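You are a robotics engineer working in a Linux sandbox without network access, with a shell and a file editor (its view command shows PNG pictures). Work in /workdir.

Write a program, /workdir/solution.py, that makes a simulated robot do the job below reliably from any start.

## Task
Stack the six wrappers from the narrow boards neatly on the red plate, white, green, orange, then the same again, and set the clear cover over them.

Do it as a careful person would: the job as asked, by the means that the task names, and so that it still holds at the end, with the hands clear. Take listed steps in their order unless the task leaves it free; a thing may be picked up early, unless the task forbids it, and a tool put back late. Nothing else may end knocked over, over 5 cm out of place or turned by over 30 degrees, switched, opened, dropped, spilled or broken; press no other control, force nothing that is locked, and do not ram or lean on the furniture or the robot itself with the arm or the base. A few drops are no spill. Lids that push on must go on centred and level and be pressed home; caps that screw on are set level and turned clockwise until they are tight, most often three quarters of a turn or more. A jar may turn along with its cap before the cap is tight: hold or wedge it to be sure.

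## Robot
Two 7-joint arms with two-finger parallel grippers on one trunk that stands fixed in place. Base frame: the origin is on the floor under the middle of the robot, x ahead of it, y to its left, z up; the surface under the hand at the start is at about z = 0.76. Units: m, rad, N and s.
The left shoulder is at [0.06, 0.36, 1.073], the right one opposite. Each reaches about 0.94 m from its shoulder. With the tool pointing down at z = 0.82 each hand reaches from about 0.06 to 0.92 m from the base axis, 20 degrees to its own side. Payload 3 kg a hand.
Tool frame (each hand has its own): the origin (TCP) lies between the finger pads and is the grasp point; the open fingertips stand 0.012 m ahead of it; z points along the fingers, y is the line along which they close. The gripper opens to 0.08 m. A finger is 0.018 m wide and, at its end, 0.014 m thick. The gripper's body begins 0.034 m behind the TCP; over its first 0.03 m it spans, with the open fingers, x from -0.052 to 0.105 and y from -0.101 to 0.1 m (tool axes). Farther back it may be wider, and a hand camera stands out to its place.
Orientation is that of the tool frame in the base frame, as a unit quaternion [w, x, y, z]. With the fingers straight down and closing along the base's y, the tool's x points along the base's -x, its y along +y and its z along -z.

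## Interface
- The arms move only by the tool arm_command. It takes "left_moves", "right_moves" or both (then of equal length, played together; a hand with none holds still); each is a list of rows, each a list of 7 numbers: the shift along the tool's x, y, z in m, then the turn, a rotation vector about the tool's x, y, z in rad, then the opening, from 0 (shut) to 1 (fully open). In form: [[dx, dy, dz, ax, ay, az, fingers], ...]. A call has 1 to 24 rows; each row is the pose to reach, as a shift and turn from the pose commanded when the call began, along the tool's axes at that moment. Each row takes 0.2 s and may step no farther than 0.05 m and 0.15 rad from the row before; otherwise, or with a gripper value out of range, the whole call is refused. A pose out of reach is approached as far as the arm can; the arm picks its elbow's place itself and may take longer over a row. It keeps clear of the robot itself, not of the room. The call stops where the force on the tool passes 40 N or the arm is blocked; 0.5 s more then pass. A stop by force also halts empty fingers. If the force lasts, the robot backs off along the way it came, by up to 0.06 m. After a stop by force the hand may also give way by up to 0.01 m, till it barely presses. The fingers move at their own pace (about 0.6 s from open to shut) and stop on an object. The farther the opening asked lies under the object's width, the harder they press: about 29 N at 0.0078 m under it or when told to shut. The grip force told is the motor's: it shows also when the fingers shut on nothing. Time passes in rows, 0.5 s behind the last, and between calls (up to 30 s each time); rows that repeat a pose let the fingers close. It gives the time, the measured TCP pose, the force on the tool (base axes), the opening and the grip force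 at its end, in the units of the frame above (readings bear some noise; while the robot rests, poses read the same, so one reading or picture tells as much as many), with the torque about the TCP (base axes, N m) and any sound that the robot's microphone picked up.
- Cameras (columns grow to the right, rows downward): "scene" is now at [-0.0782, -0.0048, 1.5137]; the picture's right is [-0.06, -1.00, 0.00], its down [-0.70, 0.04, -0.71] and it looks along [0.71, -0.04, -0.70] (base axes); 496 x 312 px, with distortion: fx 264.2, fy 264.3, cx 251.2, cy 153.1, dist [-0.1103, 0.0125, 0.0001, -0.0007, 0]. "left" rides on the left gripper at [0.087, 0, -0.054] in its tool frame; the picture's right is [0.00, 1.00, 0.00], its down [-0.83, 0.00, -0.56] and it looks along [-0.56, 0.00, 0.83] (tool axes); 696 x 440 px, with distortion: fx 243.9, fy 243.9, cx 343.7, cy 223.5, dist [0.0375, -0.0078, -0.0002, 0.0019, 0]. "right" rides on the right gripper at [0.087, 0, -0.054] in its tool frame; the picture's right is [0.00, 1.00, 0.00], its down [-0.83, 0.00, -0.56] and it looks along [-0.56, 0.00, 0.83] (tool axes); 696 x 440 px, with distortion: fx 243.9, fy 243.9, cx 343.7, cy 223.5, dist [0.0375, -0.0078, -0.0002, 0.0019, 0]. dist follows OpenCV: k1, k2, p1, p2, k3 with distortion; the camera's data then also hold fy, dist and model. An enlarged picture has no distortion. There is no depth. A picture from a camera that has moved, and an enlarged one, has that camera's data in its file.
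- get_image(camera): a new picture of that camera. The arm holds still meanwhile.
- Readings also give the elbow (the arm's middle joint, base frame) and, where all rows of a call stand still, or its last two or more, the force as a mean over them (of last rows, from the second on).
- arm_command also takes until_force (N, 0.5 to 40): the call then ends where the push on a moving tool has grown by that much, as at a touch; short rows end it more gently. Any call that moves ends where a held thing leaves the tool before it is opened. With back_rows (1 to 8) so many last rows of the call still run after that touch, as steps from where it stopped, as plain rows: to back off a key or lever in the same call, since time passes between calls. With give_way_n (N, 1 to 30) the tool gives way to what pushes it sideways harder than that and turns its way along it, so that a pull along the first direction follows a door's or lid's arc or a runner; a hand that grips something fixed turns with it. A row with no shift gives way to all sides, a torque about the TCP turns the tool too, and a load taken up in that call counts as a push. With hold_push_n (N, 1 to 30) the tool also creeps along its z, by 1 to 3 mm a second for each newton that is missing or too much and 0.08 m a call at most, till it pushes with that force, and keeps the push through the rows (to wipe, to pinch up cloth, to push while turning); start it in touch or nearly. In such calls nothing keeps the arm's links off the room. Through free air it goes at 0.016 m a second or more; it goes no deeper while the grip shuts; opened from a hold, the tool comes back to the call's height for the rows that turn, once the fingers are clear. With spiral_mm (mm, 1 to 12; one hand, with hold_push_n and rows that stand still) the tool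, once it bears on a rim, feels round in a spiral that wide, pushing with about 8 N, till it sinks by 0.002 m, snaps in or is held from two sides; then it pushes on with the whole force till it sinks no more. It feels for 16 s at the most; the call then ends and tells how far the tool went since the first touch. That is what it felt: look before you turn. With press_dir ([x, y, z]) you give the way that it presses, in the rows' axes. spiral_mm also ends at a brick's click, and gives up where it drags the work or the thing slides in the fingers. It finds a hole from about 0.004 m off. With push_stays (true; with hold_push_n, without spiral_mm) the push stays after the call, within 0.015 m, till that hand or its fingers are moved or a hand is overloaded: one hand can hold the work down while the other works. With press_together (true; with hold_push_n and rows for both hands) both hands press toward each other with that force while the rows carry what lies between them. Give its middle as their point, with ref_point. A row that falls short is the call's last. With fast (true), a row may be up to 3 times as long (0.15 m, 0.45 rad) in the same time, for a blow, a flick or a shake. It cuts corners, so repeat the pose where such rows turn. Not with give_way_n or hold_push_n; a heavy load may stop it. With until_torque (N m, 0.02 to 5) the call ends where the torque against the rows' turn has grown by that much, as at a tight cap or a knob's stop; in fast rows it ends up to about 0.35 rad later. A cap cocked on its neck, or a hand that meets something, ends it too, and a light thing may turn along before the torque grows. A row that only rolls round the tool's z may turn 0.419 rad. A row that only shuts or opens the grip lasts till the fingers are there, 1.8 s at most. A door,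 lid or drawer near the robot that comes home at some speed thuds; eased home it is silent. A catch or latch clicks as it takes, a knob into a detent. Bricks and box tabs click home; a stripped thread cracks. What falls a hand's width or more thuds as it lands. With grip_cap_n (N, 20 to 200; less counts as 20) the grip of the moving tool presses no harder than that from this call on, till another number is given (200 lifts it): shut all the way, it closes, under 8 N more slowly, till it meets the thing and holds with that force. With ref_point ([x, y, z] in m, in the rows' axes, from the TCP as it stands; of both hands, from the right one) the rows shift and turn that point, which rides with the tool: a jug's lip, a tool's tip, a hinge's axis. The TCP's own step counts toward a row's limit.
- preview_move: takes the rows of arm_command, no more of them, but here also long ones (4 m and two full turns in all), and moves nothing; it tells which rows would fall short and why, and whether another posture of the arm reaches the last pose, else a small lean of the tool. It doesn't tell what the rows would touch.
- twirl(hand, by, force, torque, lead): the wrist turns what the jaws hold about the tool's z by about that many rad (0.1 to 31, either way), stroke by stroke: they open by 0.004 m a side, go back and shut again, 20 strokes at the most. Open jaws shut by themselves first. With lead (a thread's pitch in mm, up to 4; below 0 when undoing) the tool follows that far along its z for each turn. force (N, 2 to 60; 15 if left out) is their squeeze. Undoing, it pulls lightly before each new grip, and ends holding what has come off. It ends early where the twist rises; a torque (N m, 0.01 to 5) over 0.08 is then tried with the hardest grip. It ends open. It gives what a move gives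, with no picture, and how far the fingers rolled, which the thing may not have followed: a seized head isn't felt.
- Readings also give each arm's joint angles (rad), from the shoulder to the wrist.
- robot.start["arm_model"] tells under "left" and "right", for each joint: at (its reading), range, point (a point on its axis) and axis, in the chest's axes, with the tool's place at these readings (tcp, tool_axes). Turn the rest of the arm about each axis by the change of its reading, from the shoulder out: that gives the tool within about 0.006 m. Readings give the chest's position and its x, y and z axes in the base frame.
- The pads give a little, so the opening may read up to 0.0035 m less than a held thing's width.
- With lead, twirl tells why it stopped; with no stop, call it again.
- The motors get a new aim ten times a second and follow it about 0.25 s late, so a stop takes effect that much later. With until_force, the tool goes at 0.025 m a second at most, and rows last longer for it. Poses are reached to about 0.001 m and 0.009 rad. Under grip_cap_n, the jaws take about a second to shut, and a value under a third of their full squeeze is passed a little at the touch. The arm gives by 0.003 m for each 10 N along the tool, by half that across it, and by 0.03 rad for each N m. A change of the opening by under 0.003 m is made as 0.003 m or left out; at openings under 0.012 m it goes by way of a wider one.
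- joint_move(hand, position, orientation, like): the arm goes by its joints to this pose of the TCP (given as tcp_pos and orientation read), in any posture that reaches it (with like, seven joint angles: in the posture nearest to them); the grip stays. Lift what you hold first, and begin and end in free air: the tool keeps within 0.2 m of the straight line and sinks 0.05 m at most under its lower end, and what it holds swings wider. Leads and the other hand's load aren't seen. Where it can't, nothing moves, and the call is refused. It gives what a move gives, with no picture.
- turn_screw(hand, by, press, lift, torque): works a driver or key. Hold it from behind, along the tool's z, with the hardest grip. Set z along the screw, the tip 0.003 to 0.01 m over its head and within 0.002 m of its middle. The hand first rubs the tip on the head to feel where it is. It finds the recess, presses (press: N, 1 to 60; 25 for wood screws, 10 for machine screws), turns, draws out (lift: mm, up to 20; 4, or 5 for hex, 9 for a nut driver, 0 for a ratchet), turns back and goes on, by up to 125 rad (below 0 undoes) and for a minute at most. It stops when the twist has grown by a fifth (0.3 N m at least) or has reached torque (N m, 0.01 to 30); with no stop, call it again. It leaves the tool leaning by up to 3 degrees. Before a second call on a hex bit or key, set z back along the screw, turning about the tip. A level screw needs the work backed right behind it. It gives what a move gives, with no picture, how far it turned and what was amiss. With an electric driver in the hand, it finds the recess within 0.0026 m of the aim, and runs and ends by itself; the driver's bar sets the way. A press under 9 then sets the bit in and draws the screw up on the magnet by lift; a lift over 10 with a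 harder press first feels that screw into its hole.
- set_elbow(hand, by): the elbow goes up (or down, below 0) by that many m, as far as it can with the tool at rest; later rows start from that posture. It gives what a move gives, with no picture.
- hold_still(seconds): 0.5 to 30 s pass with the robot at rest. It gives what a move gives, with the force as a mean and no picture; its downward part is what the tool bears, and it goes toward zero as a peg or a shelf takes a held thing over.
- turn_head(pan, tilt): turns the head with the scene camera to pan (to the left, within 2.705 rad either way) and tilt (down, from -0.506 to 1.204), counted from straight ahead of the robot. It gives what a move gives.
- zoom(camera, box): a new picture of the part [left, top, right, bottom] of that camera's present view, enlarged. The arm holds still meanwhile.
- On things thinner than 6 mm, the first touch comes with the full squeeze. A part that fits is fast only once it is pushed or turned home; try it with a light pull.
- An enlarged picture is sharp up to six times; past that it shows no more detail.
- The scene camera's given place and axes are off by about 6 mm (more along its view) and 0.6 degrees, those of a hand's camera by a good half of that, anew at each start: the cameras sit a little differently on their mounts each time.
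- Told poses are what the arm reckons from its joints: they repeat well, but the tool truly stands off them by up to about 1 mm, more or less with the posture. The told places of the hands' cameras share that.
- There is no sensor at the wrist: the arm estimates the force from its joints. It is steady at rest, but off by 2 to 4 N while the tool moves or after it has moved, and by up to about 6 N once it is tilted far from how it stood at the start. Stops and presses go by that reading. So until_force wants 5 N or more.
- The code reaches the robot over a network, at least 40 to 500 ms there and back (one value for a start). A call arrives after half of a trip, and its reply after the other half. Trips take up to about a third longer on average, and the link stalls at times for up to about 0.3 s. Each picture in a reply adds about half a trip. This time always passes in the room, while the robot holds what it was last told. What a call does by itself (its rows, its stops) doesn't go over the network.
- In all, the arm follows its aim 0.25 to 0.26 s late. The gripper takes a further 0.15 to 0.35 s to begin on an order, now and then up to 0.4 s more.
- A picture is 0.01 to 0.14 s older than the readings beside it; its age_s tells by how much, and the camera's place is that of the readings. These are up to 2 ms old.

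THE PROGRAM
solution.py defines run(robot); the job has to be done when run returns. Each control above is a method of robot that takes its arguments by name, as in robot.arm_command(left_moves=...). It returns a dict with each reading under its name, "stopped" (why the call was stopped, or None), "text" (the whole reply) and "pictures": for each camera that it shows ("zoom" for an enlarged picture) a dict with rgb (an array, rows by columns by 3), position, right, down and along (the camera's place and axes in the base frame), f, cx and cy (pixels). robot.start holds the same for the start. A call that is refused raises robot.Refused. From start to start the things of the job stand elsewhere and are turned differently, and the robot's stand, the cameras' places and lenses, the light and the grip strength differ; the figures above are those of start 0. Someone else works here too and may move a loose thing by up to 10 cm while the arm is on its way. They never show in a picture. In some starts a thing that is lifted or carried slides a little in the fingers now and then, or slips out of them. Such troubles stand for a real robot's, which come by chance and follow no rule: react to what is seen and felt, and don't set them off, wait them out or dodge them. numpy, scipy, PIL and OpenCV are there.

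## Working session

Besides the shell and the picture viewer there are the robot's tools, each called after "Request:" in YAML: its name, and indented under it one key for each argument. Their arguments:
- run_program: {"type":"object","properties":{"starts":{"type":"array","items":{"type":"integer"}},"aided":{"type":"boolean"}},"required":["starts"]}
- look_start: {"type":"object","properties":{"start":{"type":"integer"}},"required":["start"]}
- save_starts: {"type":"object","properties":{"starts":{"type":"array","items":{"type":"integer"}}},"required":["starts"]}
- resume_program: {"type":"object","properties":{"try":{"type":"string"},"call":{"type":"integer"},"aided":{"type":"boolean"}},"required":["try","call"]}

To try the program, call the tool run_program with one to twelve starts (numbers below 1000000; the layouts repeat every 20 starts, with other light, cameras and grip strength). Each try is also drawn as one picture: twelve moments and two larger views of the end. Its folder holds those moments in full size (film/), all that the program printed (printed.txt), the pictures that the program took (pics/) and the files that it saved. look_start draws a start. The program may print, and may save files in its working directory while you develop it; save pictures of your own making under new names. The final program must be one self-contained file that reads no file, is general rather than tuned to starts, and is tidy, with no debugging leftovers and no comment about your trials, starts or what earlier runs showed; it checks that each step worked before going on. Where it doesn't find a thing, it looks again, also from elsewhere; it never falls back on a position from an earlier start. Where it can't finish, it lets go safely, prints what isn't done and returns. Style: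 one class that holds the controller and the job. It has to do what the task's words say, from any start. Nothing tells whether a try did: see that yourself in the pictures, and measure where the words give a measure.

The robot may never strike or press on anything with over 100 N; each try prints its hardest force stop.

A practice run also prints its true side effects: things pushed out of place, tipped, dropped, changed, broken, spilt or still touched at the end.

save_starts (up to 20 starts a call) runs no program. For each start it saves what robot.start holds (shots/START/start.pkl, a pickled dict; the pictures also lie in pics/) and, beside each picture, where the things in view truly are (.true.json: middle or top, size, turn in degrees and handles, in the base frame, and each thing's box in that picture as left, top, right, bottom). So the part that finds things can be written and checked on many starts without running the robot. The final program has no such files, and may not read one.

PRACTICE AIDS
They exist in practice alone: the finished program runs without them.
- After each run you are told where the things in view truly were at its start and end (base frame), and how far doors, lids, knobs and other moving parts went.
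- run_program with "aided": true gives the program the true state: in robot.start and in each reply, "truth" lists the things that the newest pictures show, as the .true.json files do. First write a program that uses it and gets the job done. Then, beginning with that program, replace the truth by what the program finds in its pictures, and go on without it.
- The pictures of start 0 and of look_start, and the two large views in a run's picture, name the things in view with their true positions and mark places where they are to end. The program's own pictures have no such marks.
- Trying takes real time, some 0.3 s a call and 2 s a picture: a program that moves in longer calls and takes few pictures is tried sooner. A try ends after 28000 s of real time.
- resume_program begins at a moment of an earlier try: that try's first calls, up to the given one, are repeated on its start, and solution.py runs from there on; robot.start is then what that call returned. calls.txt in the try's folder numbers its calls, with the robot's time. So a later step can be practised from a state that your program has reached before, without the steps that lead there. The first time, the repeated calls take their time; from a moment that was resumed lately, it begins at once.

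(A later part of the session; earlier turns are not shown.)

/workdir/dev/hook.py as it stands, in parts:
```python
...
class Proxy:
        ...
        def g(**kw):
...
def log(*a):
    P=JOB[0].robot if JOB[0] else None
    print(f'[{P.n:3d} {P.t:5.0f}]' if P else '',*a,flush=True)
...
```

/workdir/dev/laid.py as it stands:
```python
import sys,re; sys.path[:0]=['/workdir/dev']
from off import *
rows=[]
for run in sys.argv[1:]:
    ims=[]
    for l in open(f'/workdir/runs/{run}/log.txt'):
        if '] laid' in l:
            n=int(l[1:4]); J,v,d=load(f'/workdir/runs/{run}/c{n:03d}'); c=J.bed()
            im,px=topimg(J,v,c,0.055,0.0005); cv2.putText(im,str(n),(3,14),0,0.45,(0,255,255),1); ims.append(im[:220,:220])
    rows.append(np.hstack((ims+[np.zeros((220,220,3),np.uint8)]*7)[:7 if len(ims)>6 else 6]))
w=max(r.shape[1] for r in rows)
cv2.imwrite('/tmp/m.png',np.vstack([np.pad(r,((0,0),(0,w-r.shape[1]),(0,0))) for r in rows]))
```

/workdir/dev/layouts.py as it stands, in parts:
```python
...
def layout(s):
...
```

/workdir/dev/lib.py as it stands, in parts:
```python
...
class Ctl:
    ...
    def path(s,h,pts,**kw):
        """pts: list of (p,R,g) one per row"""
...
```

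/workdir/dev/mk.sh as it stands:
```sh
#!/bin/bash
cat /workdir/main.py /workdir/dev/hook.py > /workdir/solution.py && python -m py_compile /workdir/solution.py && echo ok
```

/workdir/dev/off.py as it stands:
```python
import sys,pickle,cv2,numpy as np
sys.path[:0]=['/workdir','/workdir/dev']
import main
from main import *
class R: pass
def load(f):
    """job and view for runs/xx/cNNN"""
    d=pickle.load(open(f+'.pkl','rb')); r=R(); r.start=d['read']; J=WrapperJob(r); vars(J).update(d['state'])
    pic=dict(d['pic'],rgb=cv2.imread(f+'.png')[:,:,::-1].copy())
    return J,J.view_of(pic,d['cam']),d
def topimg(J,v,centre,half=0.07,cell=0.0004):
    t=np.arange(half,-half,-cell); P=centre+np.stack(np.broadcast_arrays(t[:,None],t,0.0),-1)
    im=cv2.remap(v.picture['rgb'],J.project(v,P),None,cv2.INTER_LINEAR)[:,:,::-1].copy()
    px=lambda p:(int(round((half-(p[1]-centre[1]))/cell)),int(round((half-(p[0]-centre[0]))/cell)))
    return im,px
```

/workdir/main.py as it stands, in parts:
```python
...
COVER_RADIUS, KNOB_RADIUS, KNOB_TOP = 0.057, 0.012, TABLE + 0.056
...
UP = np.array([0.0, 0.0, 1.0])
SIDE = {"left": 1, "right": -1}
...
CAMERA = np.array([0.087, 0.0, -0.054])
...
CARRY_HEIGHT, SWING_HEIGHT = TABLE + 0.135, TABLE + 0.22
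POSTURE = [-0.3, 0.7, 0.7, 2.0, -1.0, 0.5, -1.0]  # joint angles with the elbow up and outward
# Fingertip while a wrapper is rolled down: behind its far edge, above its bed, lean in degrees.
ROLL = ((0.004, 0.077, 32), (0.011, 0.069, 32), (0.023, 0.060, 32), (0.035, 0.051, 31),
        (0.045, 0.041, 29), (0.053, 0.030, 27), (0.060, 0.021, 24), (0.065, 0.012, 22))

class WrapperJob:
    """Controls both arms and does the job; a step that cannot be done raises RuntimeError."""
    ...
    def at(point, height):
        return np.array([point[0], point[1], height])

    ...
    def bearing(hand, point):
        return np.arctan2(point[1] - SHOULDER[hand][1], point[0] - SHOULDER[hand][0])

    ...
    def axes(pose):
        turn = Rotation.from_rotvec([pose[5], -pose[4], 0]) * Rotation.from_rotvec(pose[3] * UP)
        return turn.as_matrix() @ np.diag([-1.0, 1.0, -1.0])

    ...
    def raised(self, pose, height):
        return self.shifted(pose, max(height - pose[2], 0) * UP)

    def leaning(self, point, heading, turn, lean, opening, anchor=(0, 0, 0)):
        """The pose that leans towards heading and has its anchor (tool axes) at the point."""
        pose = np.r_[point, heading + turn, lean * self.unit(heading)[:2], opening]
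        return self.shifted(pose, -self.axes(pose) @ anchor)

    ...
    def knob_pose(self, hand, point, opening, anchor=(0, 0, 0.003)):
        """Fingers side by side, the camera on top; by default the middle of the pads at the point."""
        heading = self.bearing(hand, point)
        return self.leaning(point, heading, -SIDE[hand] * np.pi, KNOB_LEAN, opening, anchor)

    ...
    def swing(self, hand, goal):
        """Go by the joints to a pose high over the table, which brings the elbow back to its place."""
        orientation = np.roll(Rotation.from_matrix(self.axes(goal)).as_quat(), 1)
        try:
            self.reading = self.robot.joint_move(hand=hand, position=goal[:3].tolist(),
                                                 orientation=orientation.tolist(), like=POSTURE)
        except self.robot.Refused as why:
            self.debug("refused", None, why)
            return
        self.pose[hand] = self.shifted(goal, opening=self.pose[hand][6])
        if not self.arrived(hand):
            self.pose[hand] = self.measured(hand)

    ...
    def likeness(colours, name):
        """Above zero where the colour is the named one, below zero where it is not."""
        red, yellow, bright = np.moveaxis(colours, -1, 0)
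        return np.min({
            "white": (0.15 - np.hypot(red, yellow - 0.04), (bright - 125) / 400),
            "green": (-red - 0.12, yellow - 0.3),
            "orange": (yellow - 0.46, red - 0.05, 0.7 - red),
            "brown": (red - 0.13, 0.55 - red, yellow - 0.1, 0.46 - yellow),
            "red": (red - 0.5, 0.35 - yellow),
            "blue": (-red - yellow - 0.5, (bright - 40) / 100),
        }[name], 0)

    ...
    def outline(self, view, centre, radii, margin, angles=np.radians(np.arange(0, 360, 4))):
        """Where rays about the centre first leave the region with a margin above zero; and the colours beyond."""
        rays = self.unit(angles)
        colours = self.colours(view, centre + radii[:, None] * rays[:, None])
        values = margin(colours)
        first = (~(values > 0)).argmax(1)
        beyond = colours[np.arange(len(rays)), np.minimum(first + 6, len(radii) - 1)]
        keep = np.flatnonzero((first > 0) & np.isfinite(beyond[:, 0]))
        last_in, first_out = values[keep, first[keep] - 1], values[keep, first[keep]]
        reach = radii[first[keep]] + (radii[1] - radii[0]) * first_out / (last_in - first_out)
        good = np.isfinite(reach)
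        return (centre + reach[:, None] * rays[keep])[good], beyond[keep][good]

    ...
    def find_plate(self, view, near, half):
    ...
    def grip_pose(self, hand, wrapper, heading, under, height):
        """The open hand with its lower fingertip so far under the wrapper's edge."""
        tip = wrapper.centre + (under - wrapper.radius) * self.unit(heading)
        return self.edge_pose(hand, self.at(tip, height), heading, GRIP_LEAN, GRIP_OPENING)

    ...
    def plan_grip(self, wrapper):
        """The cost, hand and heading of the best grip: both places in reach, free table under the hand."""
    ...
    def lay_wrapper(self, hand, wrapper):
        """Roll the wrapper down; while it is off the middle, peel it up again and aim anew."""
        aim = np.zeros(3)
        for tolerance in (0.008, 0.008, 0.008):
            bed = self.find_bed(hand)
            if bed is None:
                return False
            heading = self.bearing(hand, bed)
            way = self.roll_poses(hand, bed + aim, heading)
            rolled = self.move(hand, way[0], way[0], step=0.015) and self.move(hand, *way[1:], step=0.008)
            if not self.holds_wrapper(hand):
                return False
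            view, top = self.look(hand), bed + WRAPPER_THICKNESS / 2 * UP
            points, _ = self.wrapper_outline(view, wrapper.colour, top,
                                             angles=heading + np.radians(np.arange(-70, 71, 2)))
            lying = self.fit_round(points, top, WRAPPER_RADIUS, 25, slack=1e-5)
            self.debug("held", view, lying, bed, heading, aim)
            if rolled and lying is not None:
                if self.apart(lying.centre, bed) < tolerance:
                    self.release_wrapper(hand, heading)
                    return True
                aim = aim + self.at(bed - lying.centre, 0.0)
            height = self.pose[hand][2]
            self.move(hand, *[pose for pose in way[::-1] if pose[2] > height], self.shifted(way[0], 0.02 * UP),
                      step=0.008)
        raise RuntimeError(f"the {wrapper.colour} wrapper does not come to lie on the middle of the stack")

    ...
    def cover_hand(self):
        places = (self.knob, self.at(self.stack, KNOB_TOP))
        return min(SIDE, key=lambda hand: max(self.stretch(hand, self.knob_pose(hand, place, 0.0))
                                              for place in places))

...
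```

View /tmp/m.png

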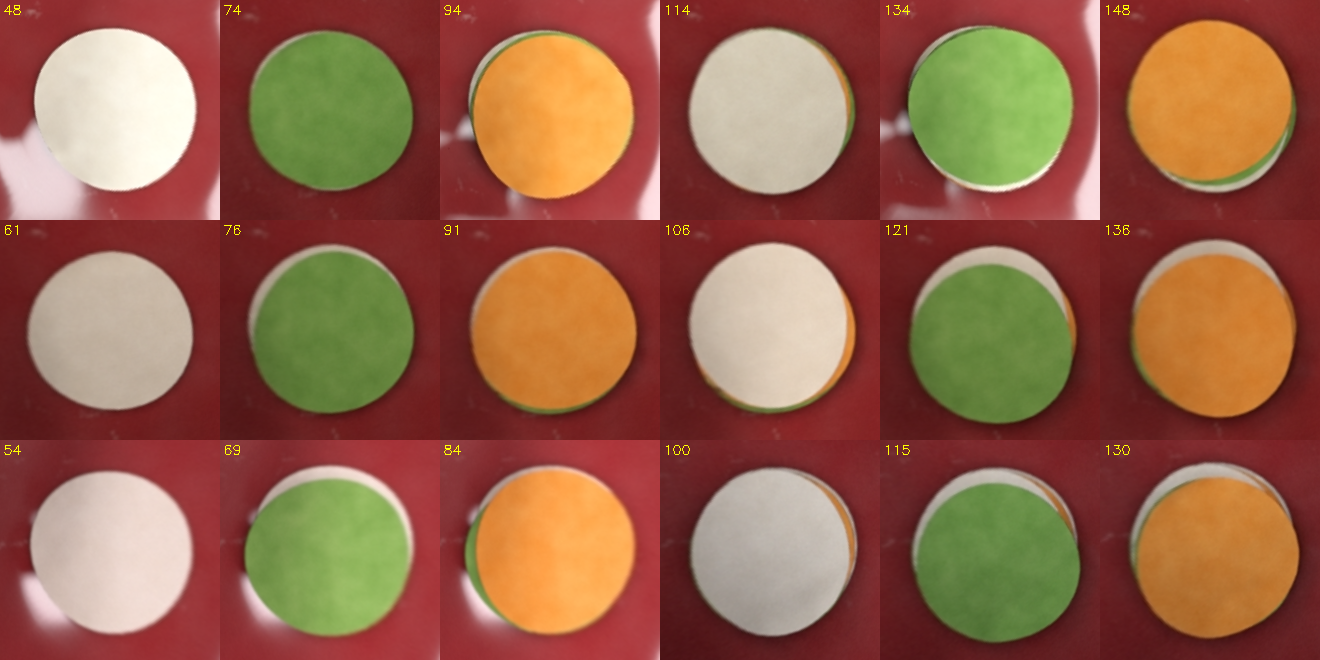

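```bash
cd /workdir && python - <<'EOF'
s=open('main.py').read()
s=s.replace('''        first = (~(values > 0)).argmax(1)
''','''        entered = np.maximum.accumulate(values > 0, axis=1)
        first = (entered & ~(values > 0)).argmax(1)
''')
s=s.replace('''"red": (red - 0.5, 0.35 - yellow),''','''"red": (red - yellow - RT, 0.35 - yellow),''')
s=s.replace("ORDER =","RT=0.4\nORDER =",1)
open('main.py','w').write(s)
EOF
cat > dev/plate_test.py <<'EOF'
import sys,re,glob; sys.path[:0]=['/workdir/dev']
from off import *
np.set_printoptions(precision=1,suppress=True,linewidth=170)
V=[]
for run in sorted(glob.glob('/workdir/runs/01[24]_*')):
    for l in open(run+'/log.txt'):
        if '] bed' in l or '] laid' in l or 'cover over' in l:
            J,v,d=load(f'{run}/c{int(l[1:4]):03d}'); T=[t for t in d['truth'] if t['name']=='red plate']
            V.append((l.split('] ')[1].split()[0]+d['cam'][0],J,v,np.array(T[0]['centre'])))
for rt in (0.25,0.33,0.42,0.55):
    main.RT=rt; E={}
    for k,J,v,P in V:
        p=J.find_plate(v,P,0.15); E.setdefault(k,[]).append([np.nan]*2 if p is None else 1000*(p-P)[:2])
    print(rt,' '.join(f'{k} n{len(e)} miss{np.isnan(e)[:,0].sum()} mean{np.nanmean(e,0)} max{np.nanmax(np.abs(e)):.1f} |' for k,e in sorted(E.items())))
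EOF
python dev/plate_test.py
```

```text
0.25 bedl n12 miss0 mean[ 0.  -1.8] max3.1 | bedr n22 miss0 mean[0.5 0.5] max1.3 | coverl n1 miss0 mean[-0.  -0.6] max0.6 | coverr n1 miss0 mean[ 0.2 -0.8] max0.8 | laidl n9 miss0 mean[-0.1 -1.5] max2.6 | laidr n15 miss0 mean[0.2 0.4] max1.2 | truel n9 miss0 mean[-0.1 -1.5] max2.6 | truer n15 miss0 mean[0.2 0.4] max1.2 |
0.33 bedl n12 miss0 mean[ 0.1 -1.5] max2.7 | bedr n22 miss0 mean[0.5 0.4] max1.3 | coverl n1 miss0 mean[ 0.4 -0.1] max0.4 | coverr n1 miss0 mean[ 0.1 -0.6] max0.6 | laidl n9 miss0 mean[-0.  -1.2] max2.5 | laidr n15 miss0 mean[0.2 0.3] max1.3 | truel n9 miss0 mean[-0.  -1.2] max2.5 | truer n15 miss0 mean[0.2 0.3] max1.3 |
0.42 bedl n12 miss0 mean[ 0.2 -1.2] max2.6 | bedr n22 miss0 mean[0.5 0.4] max1.2 | coverl n1 miss0 mean[0.4 0.1] max0.4 | coverr n1 miss0 mean[ 0.2 -0.4] max0.4 | laidl n9 miss0 mean[ 0.1 -0.7] max2.3 | laidr n15 miss0 mean[0.1 0.2] max1.2 | truel n9 miss0 mean[ 0.1 -0.7] max2.3 | truer n15 miss0 mean[0.1 0.2] max1.2 |
0.55 bedl n12 miss0 mean[0.5 0. ] max3.0 | bedr n22 miss0 mean[0.4 0.2] max1.2 | coverl n1 miss0 mean[0.5 0.2] max0.5 | coverr n1 miss0 mean[0.9 0.1] max0.9 | laidl n9 miss0 mean[-0.2  0. ] max2.4 | laidr n15 miss0 mean[0.1 0.1] max1.0 | truel n9 miss0 mean[-0.2  0. ] max2.4 | truer n15 miss0 mean[0.1 0.1] max1.0 |
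```

```bash
cd /workdir && cat > dev/ik.py <<'EOF'
import sys,pickle; sys.path[:0]=['/workdir','/workdir/dev']
from main import *; from layouts import *
np.set_printoptions(precision=2,suppress=True,linewidth=170)
class R: pass
r=R(); r.start=pickle.load(open('/workdir/shots/0/start.pkl','rb')); J=WrapperJob(r); M=r.start['arm_model']
def rot(a,t):
    K=np.array([[0,-a[2],a[1]],[a[2],0,-a[0]],[-a[1],a[0],0]]); return np.eye(3)+np.sin(t)*K+(1-np.cos(t))*K@K
def fk(h,q):
    m=M[h]; p=np.array(m['tcp']); A=np.array(m['tool_axes']).T
    for i in range(6,-1,-1):
        T=rot(m['axis'][i],q[i]-m['at'][i]); p=m['point'][i]+T@(p-m['point'][i]); A=T@A
    return p+[0,0,1.073],A
def nearest(h,goal,like,n=6):
    G=J.axes(goal); lo,hi=np.array(M[h]['range']).T; best=None; rng=np.random.default_rng(0)
    def f(q):
        p,A=fk(h,q); return np.r_[p-goal[:3],0.2*(A-G).ravel(),0.003*(q-like)]
    for k in range(n):
        q=least_squares(f,np.clip(like+(k>0)*rng.normal(0,1,7),lo+.01,hi-.01),bounds=(lo,hi),max_nfev=40).x
        if np.linalg.norm(f(q)[:12])<0.003 and (best is None or np.linalg.norm(q-like)<np.linalg.norm(best-like)): best=q
    return best
def like(h,g,base):
    b=SIDE[h]*J.bearing(h,g); l=np.array(base,float); l[0]-=b; l[6]+=SIDE[h]*g[3]-b; return l
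if __name__=='__main__':
  G={'hover':[],'knob':[],'knobplate':[],'park':[]}
  for s in range(0,20,2):
    W,P,C=layout(s); J.plate=P; J.knob=J.at(C,KNOB_TOP); J.stack=P
    for n,p,d in (W[0],W[2],W[3],W[5]):
        w=SimpleNamespace(centre=p,radius=0.04,heading=np.arctan2(d[1],d[0])); _,h,hd=J.plan_grip(w)
        G['hover'].append((h,J.raised(J.grip_pose(h,w,hd,0,0.87),0.98)))
    h=J.cover_hand(); G['knob'].append((h,J.raised(J.knob_pose(h,J.knob+0.17*UP,0.06,CAMERA),0.98))); G['knobplate'].append((h,J.raised(J.knob_pose(h,P+0.22*UP,0.06,CAMERA),0.98)))
  G['park']=[('left',J.leaning(np.array([0.58,0.58,1.02]),0.0,-1.2,0.0,0.08))]
  for base in ([-0.9,0.8,1.0,2.1,-1.3,0.8,1.0],[-1.0,1.0,1.2,2.1,-1.3,1.0,0.8]):
    print(base)
    for k,v in G.items():
        Q=[nearest(h,g,like(h,g,base),3) for h,g in v]; Q=np.array([q for q in Q if q is not None])
        print(' ',k,len(Q),'/',len(v),'min',Q.min(0),'max',Q.max(0))
EOF
time python dev/ik.py
```

```text
[-0.9, 0.8, 1.0, 2.1, -1.3, 0.8, 1.0]
  hover 40 / 40 min [-2.54  0.39  0.95  1.28 -1.69  0.49 -1.87] max [ 0.27  1.25  2.02  2.98 -1.08  1.21  0.33]
  knob 10 / 10 min [-1.08  0.65  0.99  1.29 -1.78  0.38 -2.46] max [-0.35  1.1   1.28  2.21 -1.38  0.56 -1.86]
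  knobplate 10 / 10 min [-1.55  0.66  0.99  1.5  -1.92  0.38 -2.33] max [-0.07  1.    1.58  2.48 -1.45  0.59 -1.85]
  park 1 / 1 min [-1.73  0.82  1.57  2.01 -0.87  1.27 -1.02] max [-1.73  0.82  1.57  2.01 -0.87  1.27 -1.02]
[-1.0, 1.0, 1.2, 2.1, -1.3, 1.0, 0.8]
  hover 40 / 40 min [-2.52  0.66  1.1   1.27 -1.73  0.67 -1.82] max [ 0.21  1.35  1.99  2.98 -1.18  1.3   0.34]
  knob 10 / 10 min [-1.18  0.98  1.14  1.29 -1.89  0.62 -2.45] max [-0.41  1.2   1.46  2.24 -1.54  0.69 -1.98]
  knobplate 10 / 10 min [-1.55  0.98  1.16  1.5  -1.97  0.62 -2.33] max [-0.16  1.12  1.61  2.5  -1.61  0.79 -1.95]
  park 1 / 1 min [-1.72  0.93  1.62  2.   -0.97  1.35 -0.97] max [-1.72  0.93  1.62  2.   -0.97  1.35 -0.97]
real	0m9.015s
user	0m9.069s
sys	0m0.073s
```

```bash
cd /workdir && python - <<'EOF'
s=open('main.py').read()
s=s.replace("RT=0.4\n","").replace("red - yellow - RT","red - yellow - 0.5")
s=s.replace('''POSTURE = [-0.3, 0.7, 0.7, 2.0, -1.0, 0.5, -1.0]  # joint angles with the elbow up and outward''',
'''POSTURE = np.array([-0.9, 0.8, 1.0, 2.1, -1.3, 0.8, 1.0])  # reaching straight ahead, the elbow outward''')
s=s.replace('''        try:
            self.reading = self.robot.joint_move(hand=hand, position=goal[:3].tolist(),
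                                                 orientation=orientation.tolist(), like=POSTURE)''','''        bearing = self.bearing(hand, goal)
        like = POSTURE + SIDE[hand] * np.array([-bearing, 0, 0, 0, 0, 0, goal[3] - bearing])
        try:
            self.reading = self.robot.joint_move(hand=hand, position=goal[:3].tolist(),
                                                 orientation=orientation.tolist(), like=like.tolist())''')
s=s.replace('''ROLL = ((0.004, 0.077, 32), (0.011, 0.069, 32), (0.023, 0.060, 32), (0.035, 0.051, 31),
        (0.045, 0.041, 29),''','''ROLL = ((0.003, 0.077, 32), (0.0115, 0.0675, 32), (0.023, 0.0585, 32), (0.035, 0.050, 31),
        (0.045, 0.0405, 29),''')
s=s.replace("for tolerance in (0.008, 0.008, 0.008):","for tolerance in (0.004, 0.0045, 0.005, 0.006, 0.008):")
s=s.replace("aim = aim + self.at(bed - lying.centre, 0.0)","aim = aim + 0.7 * self.at(bed - lying.centre, 0.0)")
open('main.py','w').write(s)
EOF
cat > dev/summ.py <<'EOF'
import sys,re,glob,numpy as np
for pat in sys.argv[1:]:
  for run in sorted(glob.glob('/workdir/runs/'+pat),key=lambda r:(r.split('/')[-1][:3],int(r.split('start')[-1]))):
    L=open(run+'/log.txt').read().split('\n'); out=[]; odd=[]; g0=None; last=''
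    for l in L:
        b=l.split('] ',1)[-1].strip(); n=l[1:4].strip()
        if b.startswith('hover'): out.append('| '+b.split()[1][0]+b.split()[2][0].upper())
        elif b.startswith('taken'): g0=float(b.split()[-1])
        elif b.startswith('bed'):
            g=float(b.split('gap')[1])
            if abs(g-g0)>0.25: out.append(f'gap{g0}>{g}'); g0=g
        elif b.startswith('held'): w=b.split(); out.append('none' if w[1]=='none' else f'({float(w[2]):.0f},{float(w[4]):.0f})')
        elif b.startswith('laid'): w=b.split(); out.append('=none' if w[1]=='none' else f'={float(w[2]):.0f},{float(w[4]):.0f}')
        elif b.startswith('true stack'): last=re.sub(r'\. *',' ',b[11:]).replace(' ]',']').replace('[ ','[').split('bed')[0]
        elif b.startswith('calib'):
            if 'False' in b: odd.append(n+':'+b[:20])
        elif b.startswith('survey'): odd.append(f'{n}:survey{b.count("(")}')
        elif b.startswith('knob'): odd.append(n+':knob'+('?' if 'none' in b else ''))
        elif b.startswith('STOP') and 'as much as was asked' in b: odd.append(n+':touch')
        elif b.startswith('move short') and odd and odd[-1]==n+':touch': pass
        elif b.startswith(('swing','cover over')) or not b: pass
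        elif b.startswith('Done'): odd.append('DONE')
        elif b=='end': odd.append(l[5:10].strip()+'s')
        else: odd.append('\n      '+l[:210]+'\n     ')
    print(run.split('/')[-1],' '.join(out)); print('   ',last,' '.join(odd))
EOF
dev/mk.sh
```

```text
ok
```

Request:
run_program:
  starts: [4,5,6,7,8,9]
  aided: true

```text
start 4: the program ran to its end; ended at 218 s after 127 calls; force stops 0; side effects: none; picture: runs/015_start4/film.png
truly, at the start (base frame, m): white wrapper middle [0.459, 0.099, 0.78], its own corners [[0.486, 0.071, 0.781], [0.488, 0.127, 0.781], [0.432, 0.128, 0.78], [0.429, 0.071, 0.78]], 100% lying open; white wrapper middle [0.468, -0.621, 0.78], its own corners [[0.495, -0.651, 0.781], [0.497, -0.595, 0.781], [0.441, -0.591, 0.78], [0.438, -0.647, 0.78]], 100% lying open; green wrapper middle [0.457, -0.005, 0.78], its own corners [[0.484, -0.035, 0.781], [0.484, 0.021, 0.781], [0.428, 0.024, 0.78], [0.428, -0.033, 0.78]], 100% lying open; green wrapper middle [0.474, -0.516, 0.78], its own corners [[0.5, -0.545, 0.781], [0.505, -0.489, 0.781], [0.449, -0.487, 0.78], [0.443, -0.543, 0.78]], 100% lying open; orange wrapper middle [0.461, 0.204, 0.78], its own corners [[0.489, 0.176, 0.781], [0.49, 0.232, 0.781], [0.434, 0.233, 0.78], [0.432, 0.176, 0.78]], 100% lying open; orange wrapper middle [0.481, -0.411, 0.78], its own corners [[0.508, -0.441, 0.781], [0.51, -0.385, 0.781], [0.454, -0.38, 0.78], [0.451, -0.437, 0.78]], 100% lying open; clear cover middle [0.673, 0.046, 0.788], turned -23.0 degrees; red plate middle [0.507, -0.192, 0.77], turned -91.0 degrees; narrow board middle [0.472, 0.099, 0.77], turned -91.0 degrees; dumpling middle [0.806, -0.183, 0.772]; dumpling middle [0.822, -0.251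, 0.774]; dumpling middle [0.842, -0.173, 0.772]; dumpling middle [0.829, -0.322, 0.774]; dumpling middle [0.856, -0.243, 0.774]; dumpling middle [0.866, -0.313, 0.772]; dumpling middle [0.878, -0.177, 0.773]
truly, at the end (base frame, m): white wrapper middle [0.507, -0.192, 0.769], its own corners [[0.503, -0.231, 0.769], [0.547, -0.196, 0.769], [0.512, -0.152, 0.769], [0.467, -0.187, 0.769]], 100% lying open; white wrapper middle [0.468, -0.621, 0.78], its own corners [[0.495, -0.651, 0.781], [0.497, -0.595, 0.781], [0.441, -0.591, 0.78], [0.438, -0.647, 0.78]], 100% lying open; green wrapper middle [0.457, -0.005, 0.78], its own corners [[0.484, -0.035, 0.781], [0.484, 0.021, 0.781], [0.428, 0.024, 0.78], [0.428, -0.033, 0.78]], 100% lying open; green wrapper middle [0.474, -0.516, 0.78], its own corners [[0.5, -0.545, 0.781], [0.505, -0.489, 0.781], [0.449, -0.487, 0.78], [0.443, -0.543, 0.78]], 100% lying open; orange wrapper middle [0.461, 0.204, 0.78], its own corners [[0.489, 0.176, 0.781], [0.49, 0.232, 0.781], [0.434, 0.233, 0.78], [0.432, 0.176, 0.78]], 100% lying open; orange wrapper middle [0.481, -0.411, 0.78], its own corners [[0.508, -0.441, 0.781], [0.51, -0.385, 0.781], [0.454, -0.38, 0.78], [0.451, -0.437, 0.78]], 100% lying open; clear cover middle [0.673, 0.046, 0.788], turned -23.0 degrees; red plate middle [0.507, -0.192, 0.77], turned -91.0 degrees; narrow board middle [0.487, -0.517, 0.77], turned -94.0 degrees; filling paddle middle [0.809, -0.786, 0.851], turned 96.0 degrees; finished dumpling wrapper middle [0.826, -0.534, 0.761], its own corners [[0.855, -0.564, 0.761], [0.853, -0.507, 0.761], [0.795, -0.504, 0.761], [0.797, -0.563, 0.761]], 100% lying open; dumpling middle [0.841, -0.458, 0.774]; finished dumpling wrapper middle [0.867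, -0.555, 0.761], its own corners [[0.894, -0.585, 0.761], [0.894, -0.522, 0.761], [0.836, -0.529, 0.762], [0.836, -0.583, 0.761]], 100% lying open; dumpling middle [0.829, -0.389, 0.773]; dumpling middle [0.877, -0.452, 0.775]; dumpling middle [0.865, -0.382, 0.774]

start 5: the program ran to its end; ended at 312 s after 183 calls; force stops 0; side effects: none; picture: runs/015_start5/film.png
truly, at the start (base frame, m): white wrapper middle [0.571, 0.133, 0.78], its own corners [[0.597, 0.104, 0.781], [0.6, 0.16, 0.781], [0.544, 0.163, 0.78], [0.54, 0.106, 0.78]], 100% lying open; white wrapper middle [0.664, -0.566, 0.78], its own corners [[0.687, -0.6, 0.781], [0.696, -0.544, 0.781], [0.641, -0.534, 0.78], [0.631, -0.589, 0.78]], 100% lying open; green wrapper middle [0.565, 0.029, 0.78], its own corners [[0.592, -0.002, 0.781], [0.594, 0.054, 0.781], [0.537, 0.059, 0.78], [0.535, 0.002, 0.78]], 100% lying open; green wrapper middle [0.682, -0.463, 0.78], its own corners [[0.704, -0.495, 0.781], [0.714, -0.44, 0.781], [0.659, -0.431, 0.78], [0.648, -0.487, 0.78]], 100% lying open; orange wrapper middle [0.576, 0.238, 0.78], its own corners [[0.603, 0.208, 0.781], [0.606, 0.265, 0.781], [0.551, 0.267, 0.78], [0.546, 0.211, 0.78]], 100% lying open; orange wrapper middle [0.699, -0.359, 0.78], its own corners [[0.722, -0.392, 0.781], [0.731, -0.337, 0.781], [0.676, -0.326, 0.78], [0.667, -0.382, 0.78]], 100% lying open; clear cover middle [0.874, 0.144, 0.788], turned -164.0 degrees; red plate middle [0.602, -0.156, 0.77], turned -99.0 degrees; narrow board middle [0.584, 0.133, 0.77], turned -93.0 degrees; dumpling middle [0.906, -0.133, 0.772]; dumpling middle [0.922, -0.202, 0.774]; dumpling middle [0.942, -0.124, 0.772]; dumpling middle [0.929, -0.272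, 0.774]; dumpling middle [0.956, -0.193, 0.774]; narrow board middle [0.694, -0.465, 0.77], turned -100.0 degrees; dumpling middle [0.978, -0.128, 0.773]
truly, at the end (base frame, m): white wrapper middle [0.603, -0.153, 0.769], its own corners [[0.604, -0.193, 0.769], [0.643, -0.153, 0.769], [0.603, -0.114, 0.769], [0.562, -0.154, 0.769]], 100% lying open; white wrapper middle [0.604, -0.151, 0.773], its own corners [[0.641, -0.168, 0.773], [0.621, -0.115, 0.773], [0.568, -0.133, 0.773], [0.587, -0.186, 0.773]], 100% lying open; green wrapper middle [0.599, -0.15, 0.77], its own corners [[0.6, -0.19, 0.77], [0.637, -0.149, 0.77], [0.598, -0.108, 0.77], [0.559, -0.151, 0.77]], 100% lying open; green wrapper middle [0.608, -0.149, 0.774], its own corners [[0.643, -0.166, 0.774], [0.625, -0.113, 0.774], [0.572, -0.132, 0.774], [0.59, -0.186, 0.774]], 100% lying open; orange wrapper middle [0.601, -0.151, 0.772], its own corners [[0.6, -0.191, 0.772], [0.641, -0.151, 0.771], [0.601, -0.112, 0.771], [0.56, -0.15, 0.772]], 100% lying open; orange wrapper middle [0.61, -0.147, 0.776], its own corners [[0.646, -0.164, 0.776], [0.627, -0.111, 0.776], [0.573, -0.129, 0.776], [0.592, -0.182, 0.776]], 100% lying open; clear cover middle [0.606, -0.148, 0.798], turned 168.0 degrees; red plate middle [0.602, -0.156, 0.77], turned -99.0 degrees; narrow board middle [0.694, -0.465, 0.77], turned -100.0 degrees; filling paddle middle [0.909, -0.736, 0.851], turned 96.0 degrees; finished dumpling wrapper middle [0.925, -0.485, 0.761], its own corners [[0.955, -0.514, 0.761], [0.953, -0.457, 0.761], [0.895, -0.455, 0.761], [0.897, -0.513, 0.761]], 100% lying open
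truly, parts that move: second roller swivel turns from 0 (shut) to 360 (open) degrees: 0 at the start, 0 to 0 on the way, 0 at the end

start 6: the program ran to its end; ended at 273 s after 165 calls; force stops 0; side effects: none; picture: runs/015_start6/film.png
truly, at the start (base frame, m): white wrapper middle [0.632, 0.089, 0.78], its own corners [[0.657, 0.058, 0.781], [0.663, 0.114, 0.781], [0.607, 0.12, 0.78], [0.601, 0.063, 0.78]], 100% lying open; white wrapper middle [0.642, -0.625, 0.78], its own corners [[0.663, -0.66, 0.781], [0.675, -0.604, 0.781], [0.621, -0.591, 0.78], [0.608, -0.646, 0.78]], 100% lying open; green wrapper middle [0.621, -0.015, 0.78], its own corners [[0.647, -0.047, 0.781], [0.651, 0.009, 0.781], [0.595, 0.017, 0.78], [0.591, -0.04, 0.78]], 100% lying open; green wrapper middle [0.665, -0.523, 0.78], its own corners [[0.686, -0.556, 0.781], [0.699, -0.501, 0.781], [0.645, -0.49, 0.78], [0.63, -0.545, 0.78]], 100% lying open; orange wrapper middle [0.643, 0.193, 0.78], its own corners [[0.668, 0.162, 0.781], [0.675, 0.219, 0.781], [0.619, 0.224, 0.78], [0.612, 0.168, 0.78]], 100% lying open; orange wrapper middle [0.689, -0.42, 0.78], its own corners [[0.71, -0.454, 0.781], [0.722, -0.4, 0.781], [0.667, -0.386, 0.78], [0.655, -0.442, 0.78]], 100% lying open; clear cover middle [0.894, 0.096, 0.788], turned -113.0 degrees; red plate middle [0.655, -0.194, 0.77], turned -90.0 degrees; narrow board middle [0.645, 0.088, 0.77], turned -96.0 degrees; dumpling middle [0.956, -0.183, 0.772]; dumpling middle [0.972, -0.251, 0.774]; dumpling middle [0.992, -0.173, 0.772]
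truly, at the end (base frame, m): white wrapper middle [0.659, -0.197, 0.773], its own corners [[0.693, -0.218, 0.773], [0.68, -0.163, 0.773], [0.625, -0.177, 0.773], [0.638, -0.232, 0.773]], 100% lying open; green wrapper middle [0.662, -0.194, 0.774], its own corners [[0.696, -0.215, 0.774], [0.682, -0.161, 0.774], [0.627, -0.172, 0.774], [0.641, -0.228, 0.774]], 100% lying open; green wrapper middle [0.657, -0.196, 0.77], its own corners [[0.69, -0.217, 0.77], [0.678, -0.162, 0.77], [0.624, -0.175, 0.77], [0.635, -0.231, 0.77]], 100% lying open; orange wrapper middle [0.659, -0.195, 0.776], its own corners [[0.685, -0.225, 0.776], [0.689, -0.168, 0.776], [0.633, -0.166, 0.776], [0.628, -0.222, 0.777]], 100% lying open; clear cover middle [0.659, -0.195, 0.797], turned -138.0 degrees; red plate middle [0.655, -0.194, 0.77], turned -90.0 degrees; narrow board middle [0.678, -0.526, 0.77], turned -103.0 degrees

start 7: the program ran to its end; ended at 347 s after 171 calls; force stops 0; side effects: none; picture: runs/015_start7/film.png
truly, at the start (base frame, m): white wrapper middle [0.544, 0.128, 0.78], its own corners [[0.57, 0.098, 0.781], [0.575, 0.154, 0.781], [0.519, 0.159, 0.78], [0.513, 0.102, 0.78]], 100% lying open; white wrapper middle [0.586, -0.572, 0.78], its own corners [[0.613, -0.602, 0.781], [0.615, -0.546, 0.781], [0.559, -0.543, 0.78], [0.556, -0.599, 0.78]], 100% lying open; green wrapper middle [0.535, 0.024, 0.78], its own corners [[0.561, -0.007, 0.781], [0.565, 0.049, 0.781], [0.509, 0.055, 0.78], [0.505, -0.002, 0.78]], 100% lying open; green wrapper middle [0.591, -0.467, 0.78], its own corners [[0.617, -0.496, 0.781], [0.621, -0.44, 0.781], [0.565, -0.438, 0.78], [0.56, -0.495, 0.78]], 100% lying open; orange wrapper middle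 [0.554, 0.233, 0.78], its own corners [[0.579, 0.202, 0.781], [0.584, 0.259, 0.781], [0.529, 0.263, 0.78], [0.522, 0.207, 0.78]], 100% lying open; orange wrapper middle [0.597, -0.362, 0.78], its own corners [[0.624, -0.392, 0.781], [0.626, -0.336, 0.781], [0.57, -0.332, 0.78], [0.567, -0.389, 0.78]], 100% lying open; clear cover middle [0.779, 0.116, 0.788], turned 141.0 degrees; red plate middle [0.563, -0.165, 0.77], turned -88.0 degrees; narrow board middle [0.557, 0.127, 0.77], turned -95.0 degrees; narrow board middle [0.604, -0.468, 0.77], turned -93.0 degrees; dumpling middle [0.856, -0.133, 0.772]; dumpling middle [0.872, -0.201, 0.774]; dumpling middle [0.879, -0.272, 0.774]
truly, at the end (base frame, m): white wrapper middle [0.564, -0.164, 0.769], its own corners [[0.565, -0.204, 0.769], [0.604, -0.163, 0.769], [0.564, -0.124, 0.769], [0.523, -0.164, 0.769]], 100% lying open; green wrapper middle [0.562, -0.166, 0.774], its own corners [[0.561, -0.206, 0.774], [0.601, -0.167, 0.774], [0.564, -0.125, 0.774], [0.523, -0.164, 0.774]], 100% lying open; orange wrapper middle [0.559, -0.167, 0.776], its own corners [[0.595, -0.184, 0.776], [0.576, -0.131, 0.776], [0.522, -0.149, 0.777], [0.542, -0.202, 0.779]], 100% lying open; clear cover middle [0.561, -0.164, 0.797], turned 114.0 degrees; red plate middle [0.563, -0.165, 0.77], turned -88.0 degrees; narrow board middle [0.604, -0.468, 0.77], turned -93.0 degrees; filling paddle middle [0.859, -0.736, 0.851], turned 96.0 degrees; finished dumpling wrapper middle [0.876, -0.484, 0.761], its own corners [[0.905, -0.514, 0.761], [0.903, -0.457, 0.761], [0.845, -0.454, 0.761], [0.847, -0.513, 0.761]], 100% lying open; second roller swivel middle [0.773, -0.875, 0.781], turned to 0.0 degrees (shut 0.0, open 360.0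); finished dumpling wrapper middle [0.917, -0.505, 0.761], its own corners [[0.944, -0.534, 0.761], [0.944, -0.472, 0.761], [0.886, -0.479, 0.762], [0.886, -0.533, 0.761]], 100% lying open; dumpling middle [0.891, -0.408, 0.774]
truly, parts that move: second roller swivel turns from 0 (shut) to 360 (open) degrees: 0 at the start, 0 to 0 on the way, 0 at the end

start 8: the program ran to its end; ended at 301 s after 175 calls; force stops 0; side effects: none; picture: runs/015_start8/film.png
truly, at the start (base frame, m): white wrapper middle [0.682, 0.172, 0.78], its own corners [[0.719, 0.158, 0.781], [0.696, 0.209, 0.781], [0.645, 0.186, 0.78], [0.667, 0.134, 0.78]], 100% lying open; white wrapper middle [0.665, -0.574, 0.78], its own corners [[0.691, -0.605, 0.781], [0.696, -0.549, 0.781], [0.64, -0.543, 0.78], [0.634, -0.599, 0.78]], 100% lying open; green wrapper middle [0.724, 0.076, 0.78], its own corners [[0.762, 0.061, 0.781], [0.738, 0.112, 0.781], [0.686, 0.091, 0.78], [0.71, 0.039, 0.78]], 100% lying open; green wrapper middle [0.675, -0.469, 0.78], its own corners [[0.7, -0.5, 0.781], [0.706, -0.444, 0.781], [0.651, -0.439, 0.78], [0.643, -0.496, 0.78]], 100% lying open; orange wrapper middle [0.639, 0.268, 0.78], its own corners [[0.677, 0.254, 0.781], [0.654, 0.306, 0.781], [0.603, 0.282, 0.78], [0.625, 0.23, 0.78]], 100% lying open; orange wrapper middle [0.686, -0.365, 0.78], its own corners [[0.711, -0.396, 0.781], [0.716, -0.34, 0.781], [0.66, -0.333, 0.78], [0.655, -0.39, 0.78]], 100% lying open; clear cover middle [0.9, 0.215, 0.788], turned 33.0 degrees; red plate middle [0.717, -0.156, 0.77], turned -95.0 degrees; narrow board middle [0.694, 0.177, 0.77], turned -66.0 degrees; narrow board middle [0.688, -0.471, 0.77], turned -96.0 degrees
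truly, at the end (base frame, m): white wrapper middle [0.726, -0.154, 0.773], its own corners [[0.76, -0.174, 0.773], [0.746, -0.119, 0.773], [0.692, -0.134, 0.773], [0.705, -0.189, 0.773]], 100% lying open; white wrapper middle [0.719, -0.155, 0.769], its own corners [[0.754, -0.175, 0.769], [0.737, -0.12, 0.769], [0.684, -0.136, 0.769], [0.7, -0.19, 0.769]], 100% lying open; green wrapper middle [0.721, -0.155, 0.774], its own corners [[0.756, -0.176, 0.774], [0.74, -0.122, 0.774], [0.685, -0.135, 0.774], [0.701, -0.19, 0.774]], 100% lying open; orange wrapper middle [0.722, -0.155, 0.776], its own corners [[0.757, -0.174, 0.776], [0.742, -0.12, 0.776], [0.688, -0.136, 0.776], [0.703, -0.191, 0.776]], 100% lying open; orange wrapper middle [0.722, -0.156, 0.772], its own corners [[0.757, -0.175, 0.771], [0.74, -0.121, 0.771], [0.686, -0.136, 0.771], [0.703, -0.191, 0.772]], 100% lying open; clear cover middle [0.722, -0.152, 0.797], turned 7.0 degrees; red plate middle [0.717, -0.156, 0.77], turned -95.0 degrees; narrow board middle [0.688, -0.471, 0.77], turned -96.0 degrees

start 9: the program ran to its end; ended at 209 s after 113 calls; force stops 0; side effects: none; picture: runs/015_start9/film.png
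truly, at the start (base frame, m): white wrapper middle [0.66, 0.189, 0.78], its own corners [[0.673, 0.151, 0.781], [0.698, 0.201, 0.781], [0.648, 0.226, 0.78], [0.621, 0.176, 0.78]], 100% lying open; white wrapper middle [0.64, -0.586, 0.78], its own corners [[0.676, -0.604, 0.781], [0.658, -0.55, 0.781], [0.605, -0.568, 0.78], [0.622, -0.621, 0.78]], 100% lying open; green wrapper middle [0.613, 0.095, 0.78], its own corners [[0.626, 0.057, 0.781], [0.65, 0.107, 0.781], [0.6, 0.134, 0.78], [0.576, 0.083, 0.78]], 100% lying open; green wrapper middle [0.607, -0.486, 0.78], its own corners [[0.642, -0.504, 0.781], [0.625, -0.45, 0.781], [0.572, -0.469, 0.78], [0.588, -0.523, 0.78]], 100% lying open; orange wrapper middle [0.707, 0.283, 0.78], its own corners [[0.72, 0.245, 0.781], [0.745, 0.296, 0.781], [0.695, 0.32, 0.78], [0.669, 0.27, 0.78]], 100% lying open; orange wrapper middle [0.574, -0.387, 0.78], its own corners [[0.609, -0.404, 0.781], [0.591, -0.352, 0.781], [0.537, -0.368, 0.78], [0.556, -0.422, 0.78]], 100% lying open; clear cover middle [0.873, 0.103, 0.788], turned -98.0 degrees; red plate middle [0.628, -0.17, 0.77], turned -90.0 degrees; narrow board middle [0.619, -0.482, 0.77], turned -72.0 degrees; narrow board middle [0.672, 0.183, 0.77], turned -117.0 degrees; dumpling middle [0.956, -0.133, 0.772]; dumpling middle [0.972, -0.202, 0.774]
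truly, at the end (base frame, m): white wrapper middle [0.626, -0.17, 0.773], its own corners [[0.627, -0.21, 0.773], [0.666, -0.169, 0.773], [0.626, -0.13, 0.773], [0.586, -0.17, 0.773]], 100% lying open; white wrapper middle [0.633, -0.169, 0.769], its own corners [[0.67, -0.187, 0.769], [0.651, -0.134, 0.769], [0.598, -0.152, 0.769], [0.616, -0.205, 0.769]], 100% lying open; green wrapper middle [0.613, 0.095, 0.78], its own corners [[0.626, 0.057, 0.781], [0.65, 0.107, 0.781], [0.6, 0.134, 0.78], [0.576, 0.083, 0.78]], 100% lying open; green wrapper middle [0.627, -0.171, 0.77], its own corners [[0.663, -0.187, 0.77], [0.644, -0.134, 0.77], [0.592, -0.155, 0.77], [0.611, -0.209, 0.77]], 100% lying open; orange wrapper middle [0.707, 0.283, 0.78], its own corners [[0.72, 0.245, 0.781], [0.745, 0.296, 0.781], [0.695, 0.32, 0.78], [0.669, 0.27, 0.78]], 100% lying open; orange wrapper middle [0.627, -0.174, 0.772], its own corners [[0.661, -0.194, 0.771], [0.647, -0.14, 0.771], [0.592, -0.153, 0.771], [0.606, -0.208, 0.771]], 100% lying open; clear cover middle [0.873, 0.103, 0.788], turned -98.0 degrees; red plate middle [0.628, -0.17, 0.77], turned -90.0 degrees; narrow board middle [0.619, -0.482, 0.77], turned -72.0 degrees; filling paddle middle [0.959, -0.736, 0.851], turned 96.0 degrees
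```

```bash
cd /workdir && python dev/summ.py '015_*'
```

```text
015_start4 | wL (-2,1) =-1,0 | gR | gR | gR | gR
    w[0 0]  13:survey6 
      [ 56   102]    TEXT right hand out of reach, approached as far as the arm can: row 3 (row 3: joint 6 at its end (1 is at the shoulder); short by 0.008 m and 0.0 rad)
      
      [ 56   102]    move short right [-0.1 -0.4  7.8  3.6 -2.2  0.5  0. ] [-1.23, 0.4, 0.69, 2.92, -0.07, -0.57, -2.08]
      67:survey5 
      [ 75   135]    TEXT right hand out of reach, approached as far as the arm can: row 3 (row 3: joint 6 at its end (1 is at the shoulder); short by 0.006 m and 0.0 rad)
      
      [ 75   135]    move short right [-0.1 -0.6  5.8  2.2 -8.   3.2  0. ] [-1.29, 0.43, 0.77, 2.91, 0.01, -0.56, -2.15]
      86:survey5 
      [ 94   166]    TEXT right hand out of reach, approached as far as the arm can: row 3 (row 3: joint 6 at its end (1 is at the shoulder); short by 0.006 m and 0.0 rad)
      
      [ 94   166]    move short right [-0.7 -0.3  5.9  3.6 -2.2  0.5  0. ] [-1.29, 0.43, 0.76, 2.91, 0.01, -0.58, -2.15]
      105:survey5 
      [113   196]    TEXT right hand out of reach, approached as far as the arm can: row 3 (row 3: joint 6 at its end (1 is at the shoulder); short by 0.006 m and 0.0 rad)
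      
      [113   196]    move short right [ 0.2 -0.3  5.9  2.2 -3.9  1.6  0. ] [-1.28, 0.43, 0.75, 2.91, -0.0, -0.57, -2.14]
      124:survey5 
      Not done: the green wrapper does not stay in the fingers. 1 of 6 wrappers are stacked.
      218s
015_start5 | wL (4,-1) (1,-1) =-2,1 | gL (-2,-3) =-4,-0 | oL (5,-1) (4,-1) =-0,0 | wR (-0,-4) =3,-2 | gR (-8,-0) (3,-0) =6,-0 | oR (-7,-2) (4,-1) =6,-0
    w[1 3] g[-3 6] o[-1 5] w[2 5] g[6 7] o[8 9]  13:survey6 160:knob 162:knob 170:touch 178:knob 180:knob DONE 312s
015_start6 | wR (2,-2) =2,-1 | gR (-2,-3) =-1,-2 | oR (2,-2) =2,-2 | wR (-1,-2) =-1,-1 | gR (-3,-4) (2,-1) =3,1 | oR (-1,0) =-1,0
    w[3 1] g[2 -2] o[6 -2] w[4 -3] g[7 0] o[4 -1]  13:survey6 142:knob 144:knob 152:touch 160:knob 162:knob DONE 273s
015_start7 | wL (-2,0) =-1,0 | gR (-3,-1) =-2,-1 | oL (-2,-1) =-2,-2 | wR (-3,-2) =-3,-0 | gL (-7,-2) (1,-0) =3,1 | oR (-2,1) =-4,-0
    w[1 1] g[-1 -1] o[-2 -1] w[-4 -1] g[-1 -1] o[-4 -2]  13:survey6 148:knob 150:knob 158:touch 166:knob 168:knob DONE 347s
015_start8 | wR (0,-1) =none =1,-0 | gR (-5,-1) (3,-1) =4,-1 | oR (0,-2) =2,-1 | wR (-8,-1) (1,-3) =4,-0 | gR (-1,-2) =-1,-1 | oR (4,-1) (1,-0) =-0,-1
    w[2 1] g[6 1] o[5 0] w[9 2] g[4 1] o[5 1]  13:survey6 152:knob 154:knob 162:touch 170:knob 172:knob DONE 301s
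015_start9 | wR (3,-2) =2,-2 | gR (-2,0) =-2,-1 | oR (-3,-1) =-4,-2 | wL (1,-2) =none =none =none
    w[5 1] g[-1 -1] o[-1 -4] w[-2 0]  20:survey6 
      Not done: the white wrapper does not lie neatly on the stack. 3 of 6 wrappers are stacked.
      209s
```

```bash
cd /workdir && python dev/laid.py 015_start5 015_start7 015_start8 015_start9; grep -n "swing r\|hover green" runs/015_start4/log.txt | head -8 | cut -c1-150
```

```text
2:[  5    11]    swing r [0.58, -0.58, 1.02] 3.8s [-1.7, 0.6, 1.5, 2.0, -0.7, 1.1, -1.1] [-0.4 -0.3  0.1 -1.8  1.7  1.1]
16:[ 53    98]    swing r [0.44, -0.52, 0.98] 3.2s [-0.6, -0.1, -0.1, 2.5, -2.2, -0.4, 0.1] [-0.4  0.6  0.5  0.7  0.3 -3.3]
17:[ 55   101] hover green right err [0.6 0.6 0.7] r 39.4 over 15.4 head -4 slant 0.00 sup 58
20:[ 59   110]    swing r [0.58, -0.58, 1.02] 3.2s [-1.7, 0.6, 1.5, 2.0, -0.7, 1.1, -1.1] [ 1.   0.   0.4  2.6  1.1 -1.6]
24:[ 72   130]    swing r [0.44, -0.51, 0.98] 3.4s [-0.6, -0.1, -0.1, 2.5, -2.3, -0.4, 0.2] [ 0.5  0.2  0.8 -3.8  0.7 -1.7]
25:[ 74   133] hover green right err [0.6 0.4 0.7] r 39.4 over 15.4 head -4 slant 0.00 sup 57
28:[ 78   141]    swing r [0.58, -0.58, 1.02] 2.5s [-1.7, 0.6, 1.5, 2.0, -0.7, 1.2, -1.1] [-0.2 -0.4  0.3 -4.6 -0.5 -2.8]
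32:[ 91   161]    swing r [0.44, -0.51, 0.98] 3.4s [-0.6, -0.1, -0.1, 2.6, -2.2, -0.4, 0.1] [-0.5 -0.3  0.2  0.7  0.3 -3.3]
```

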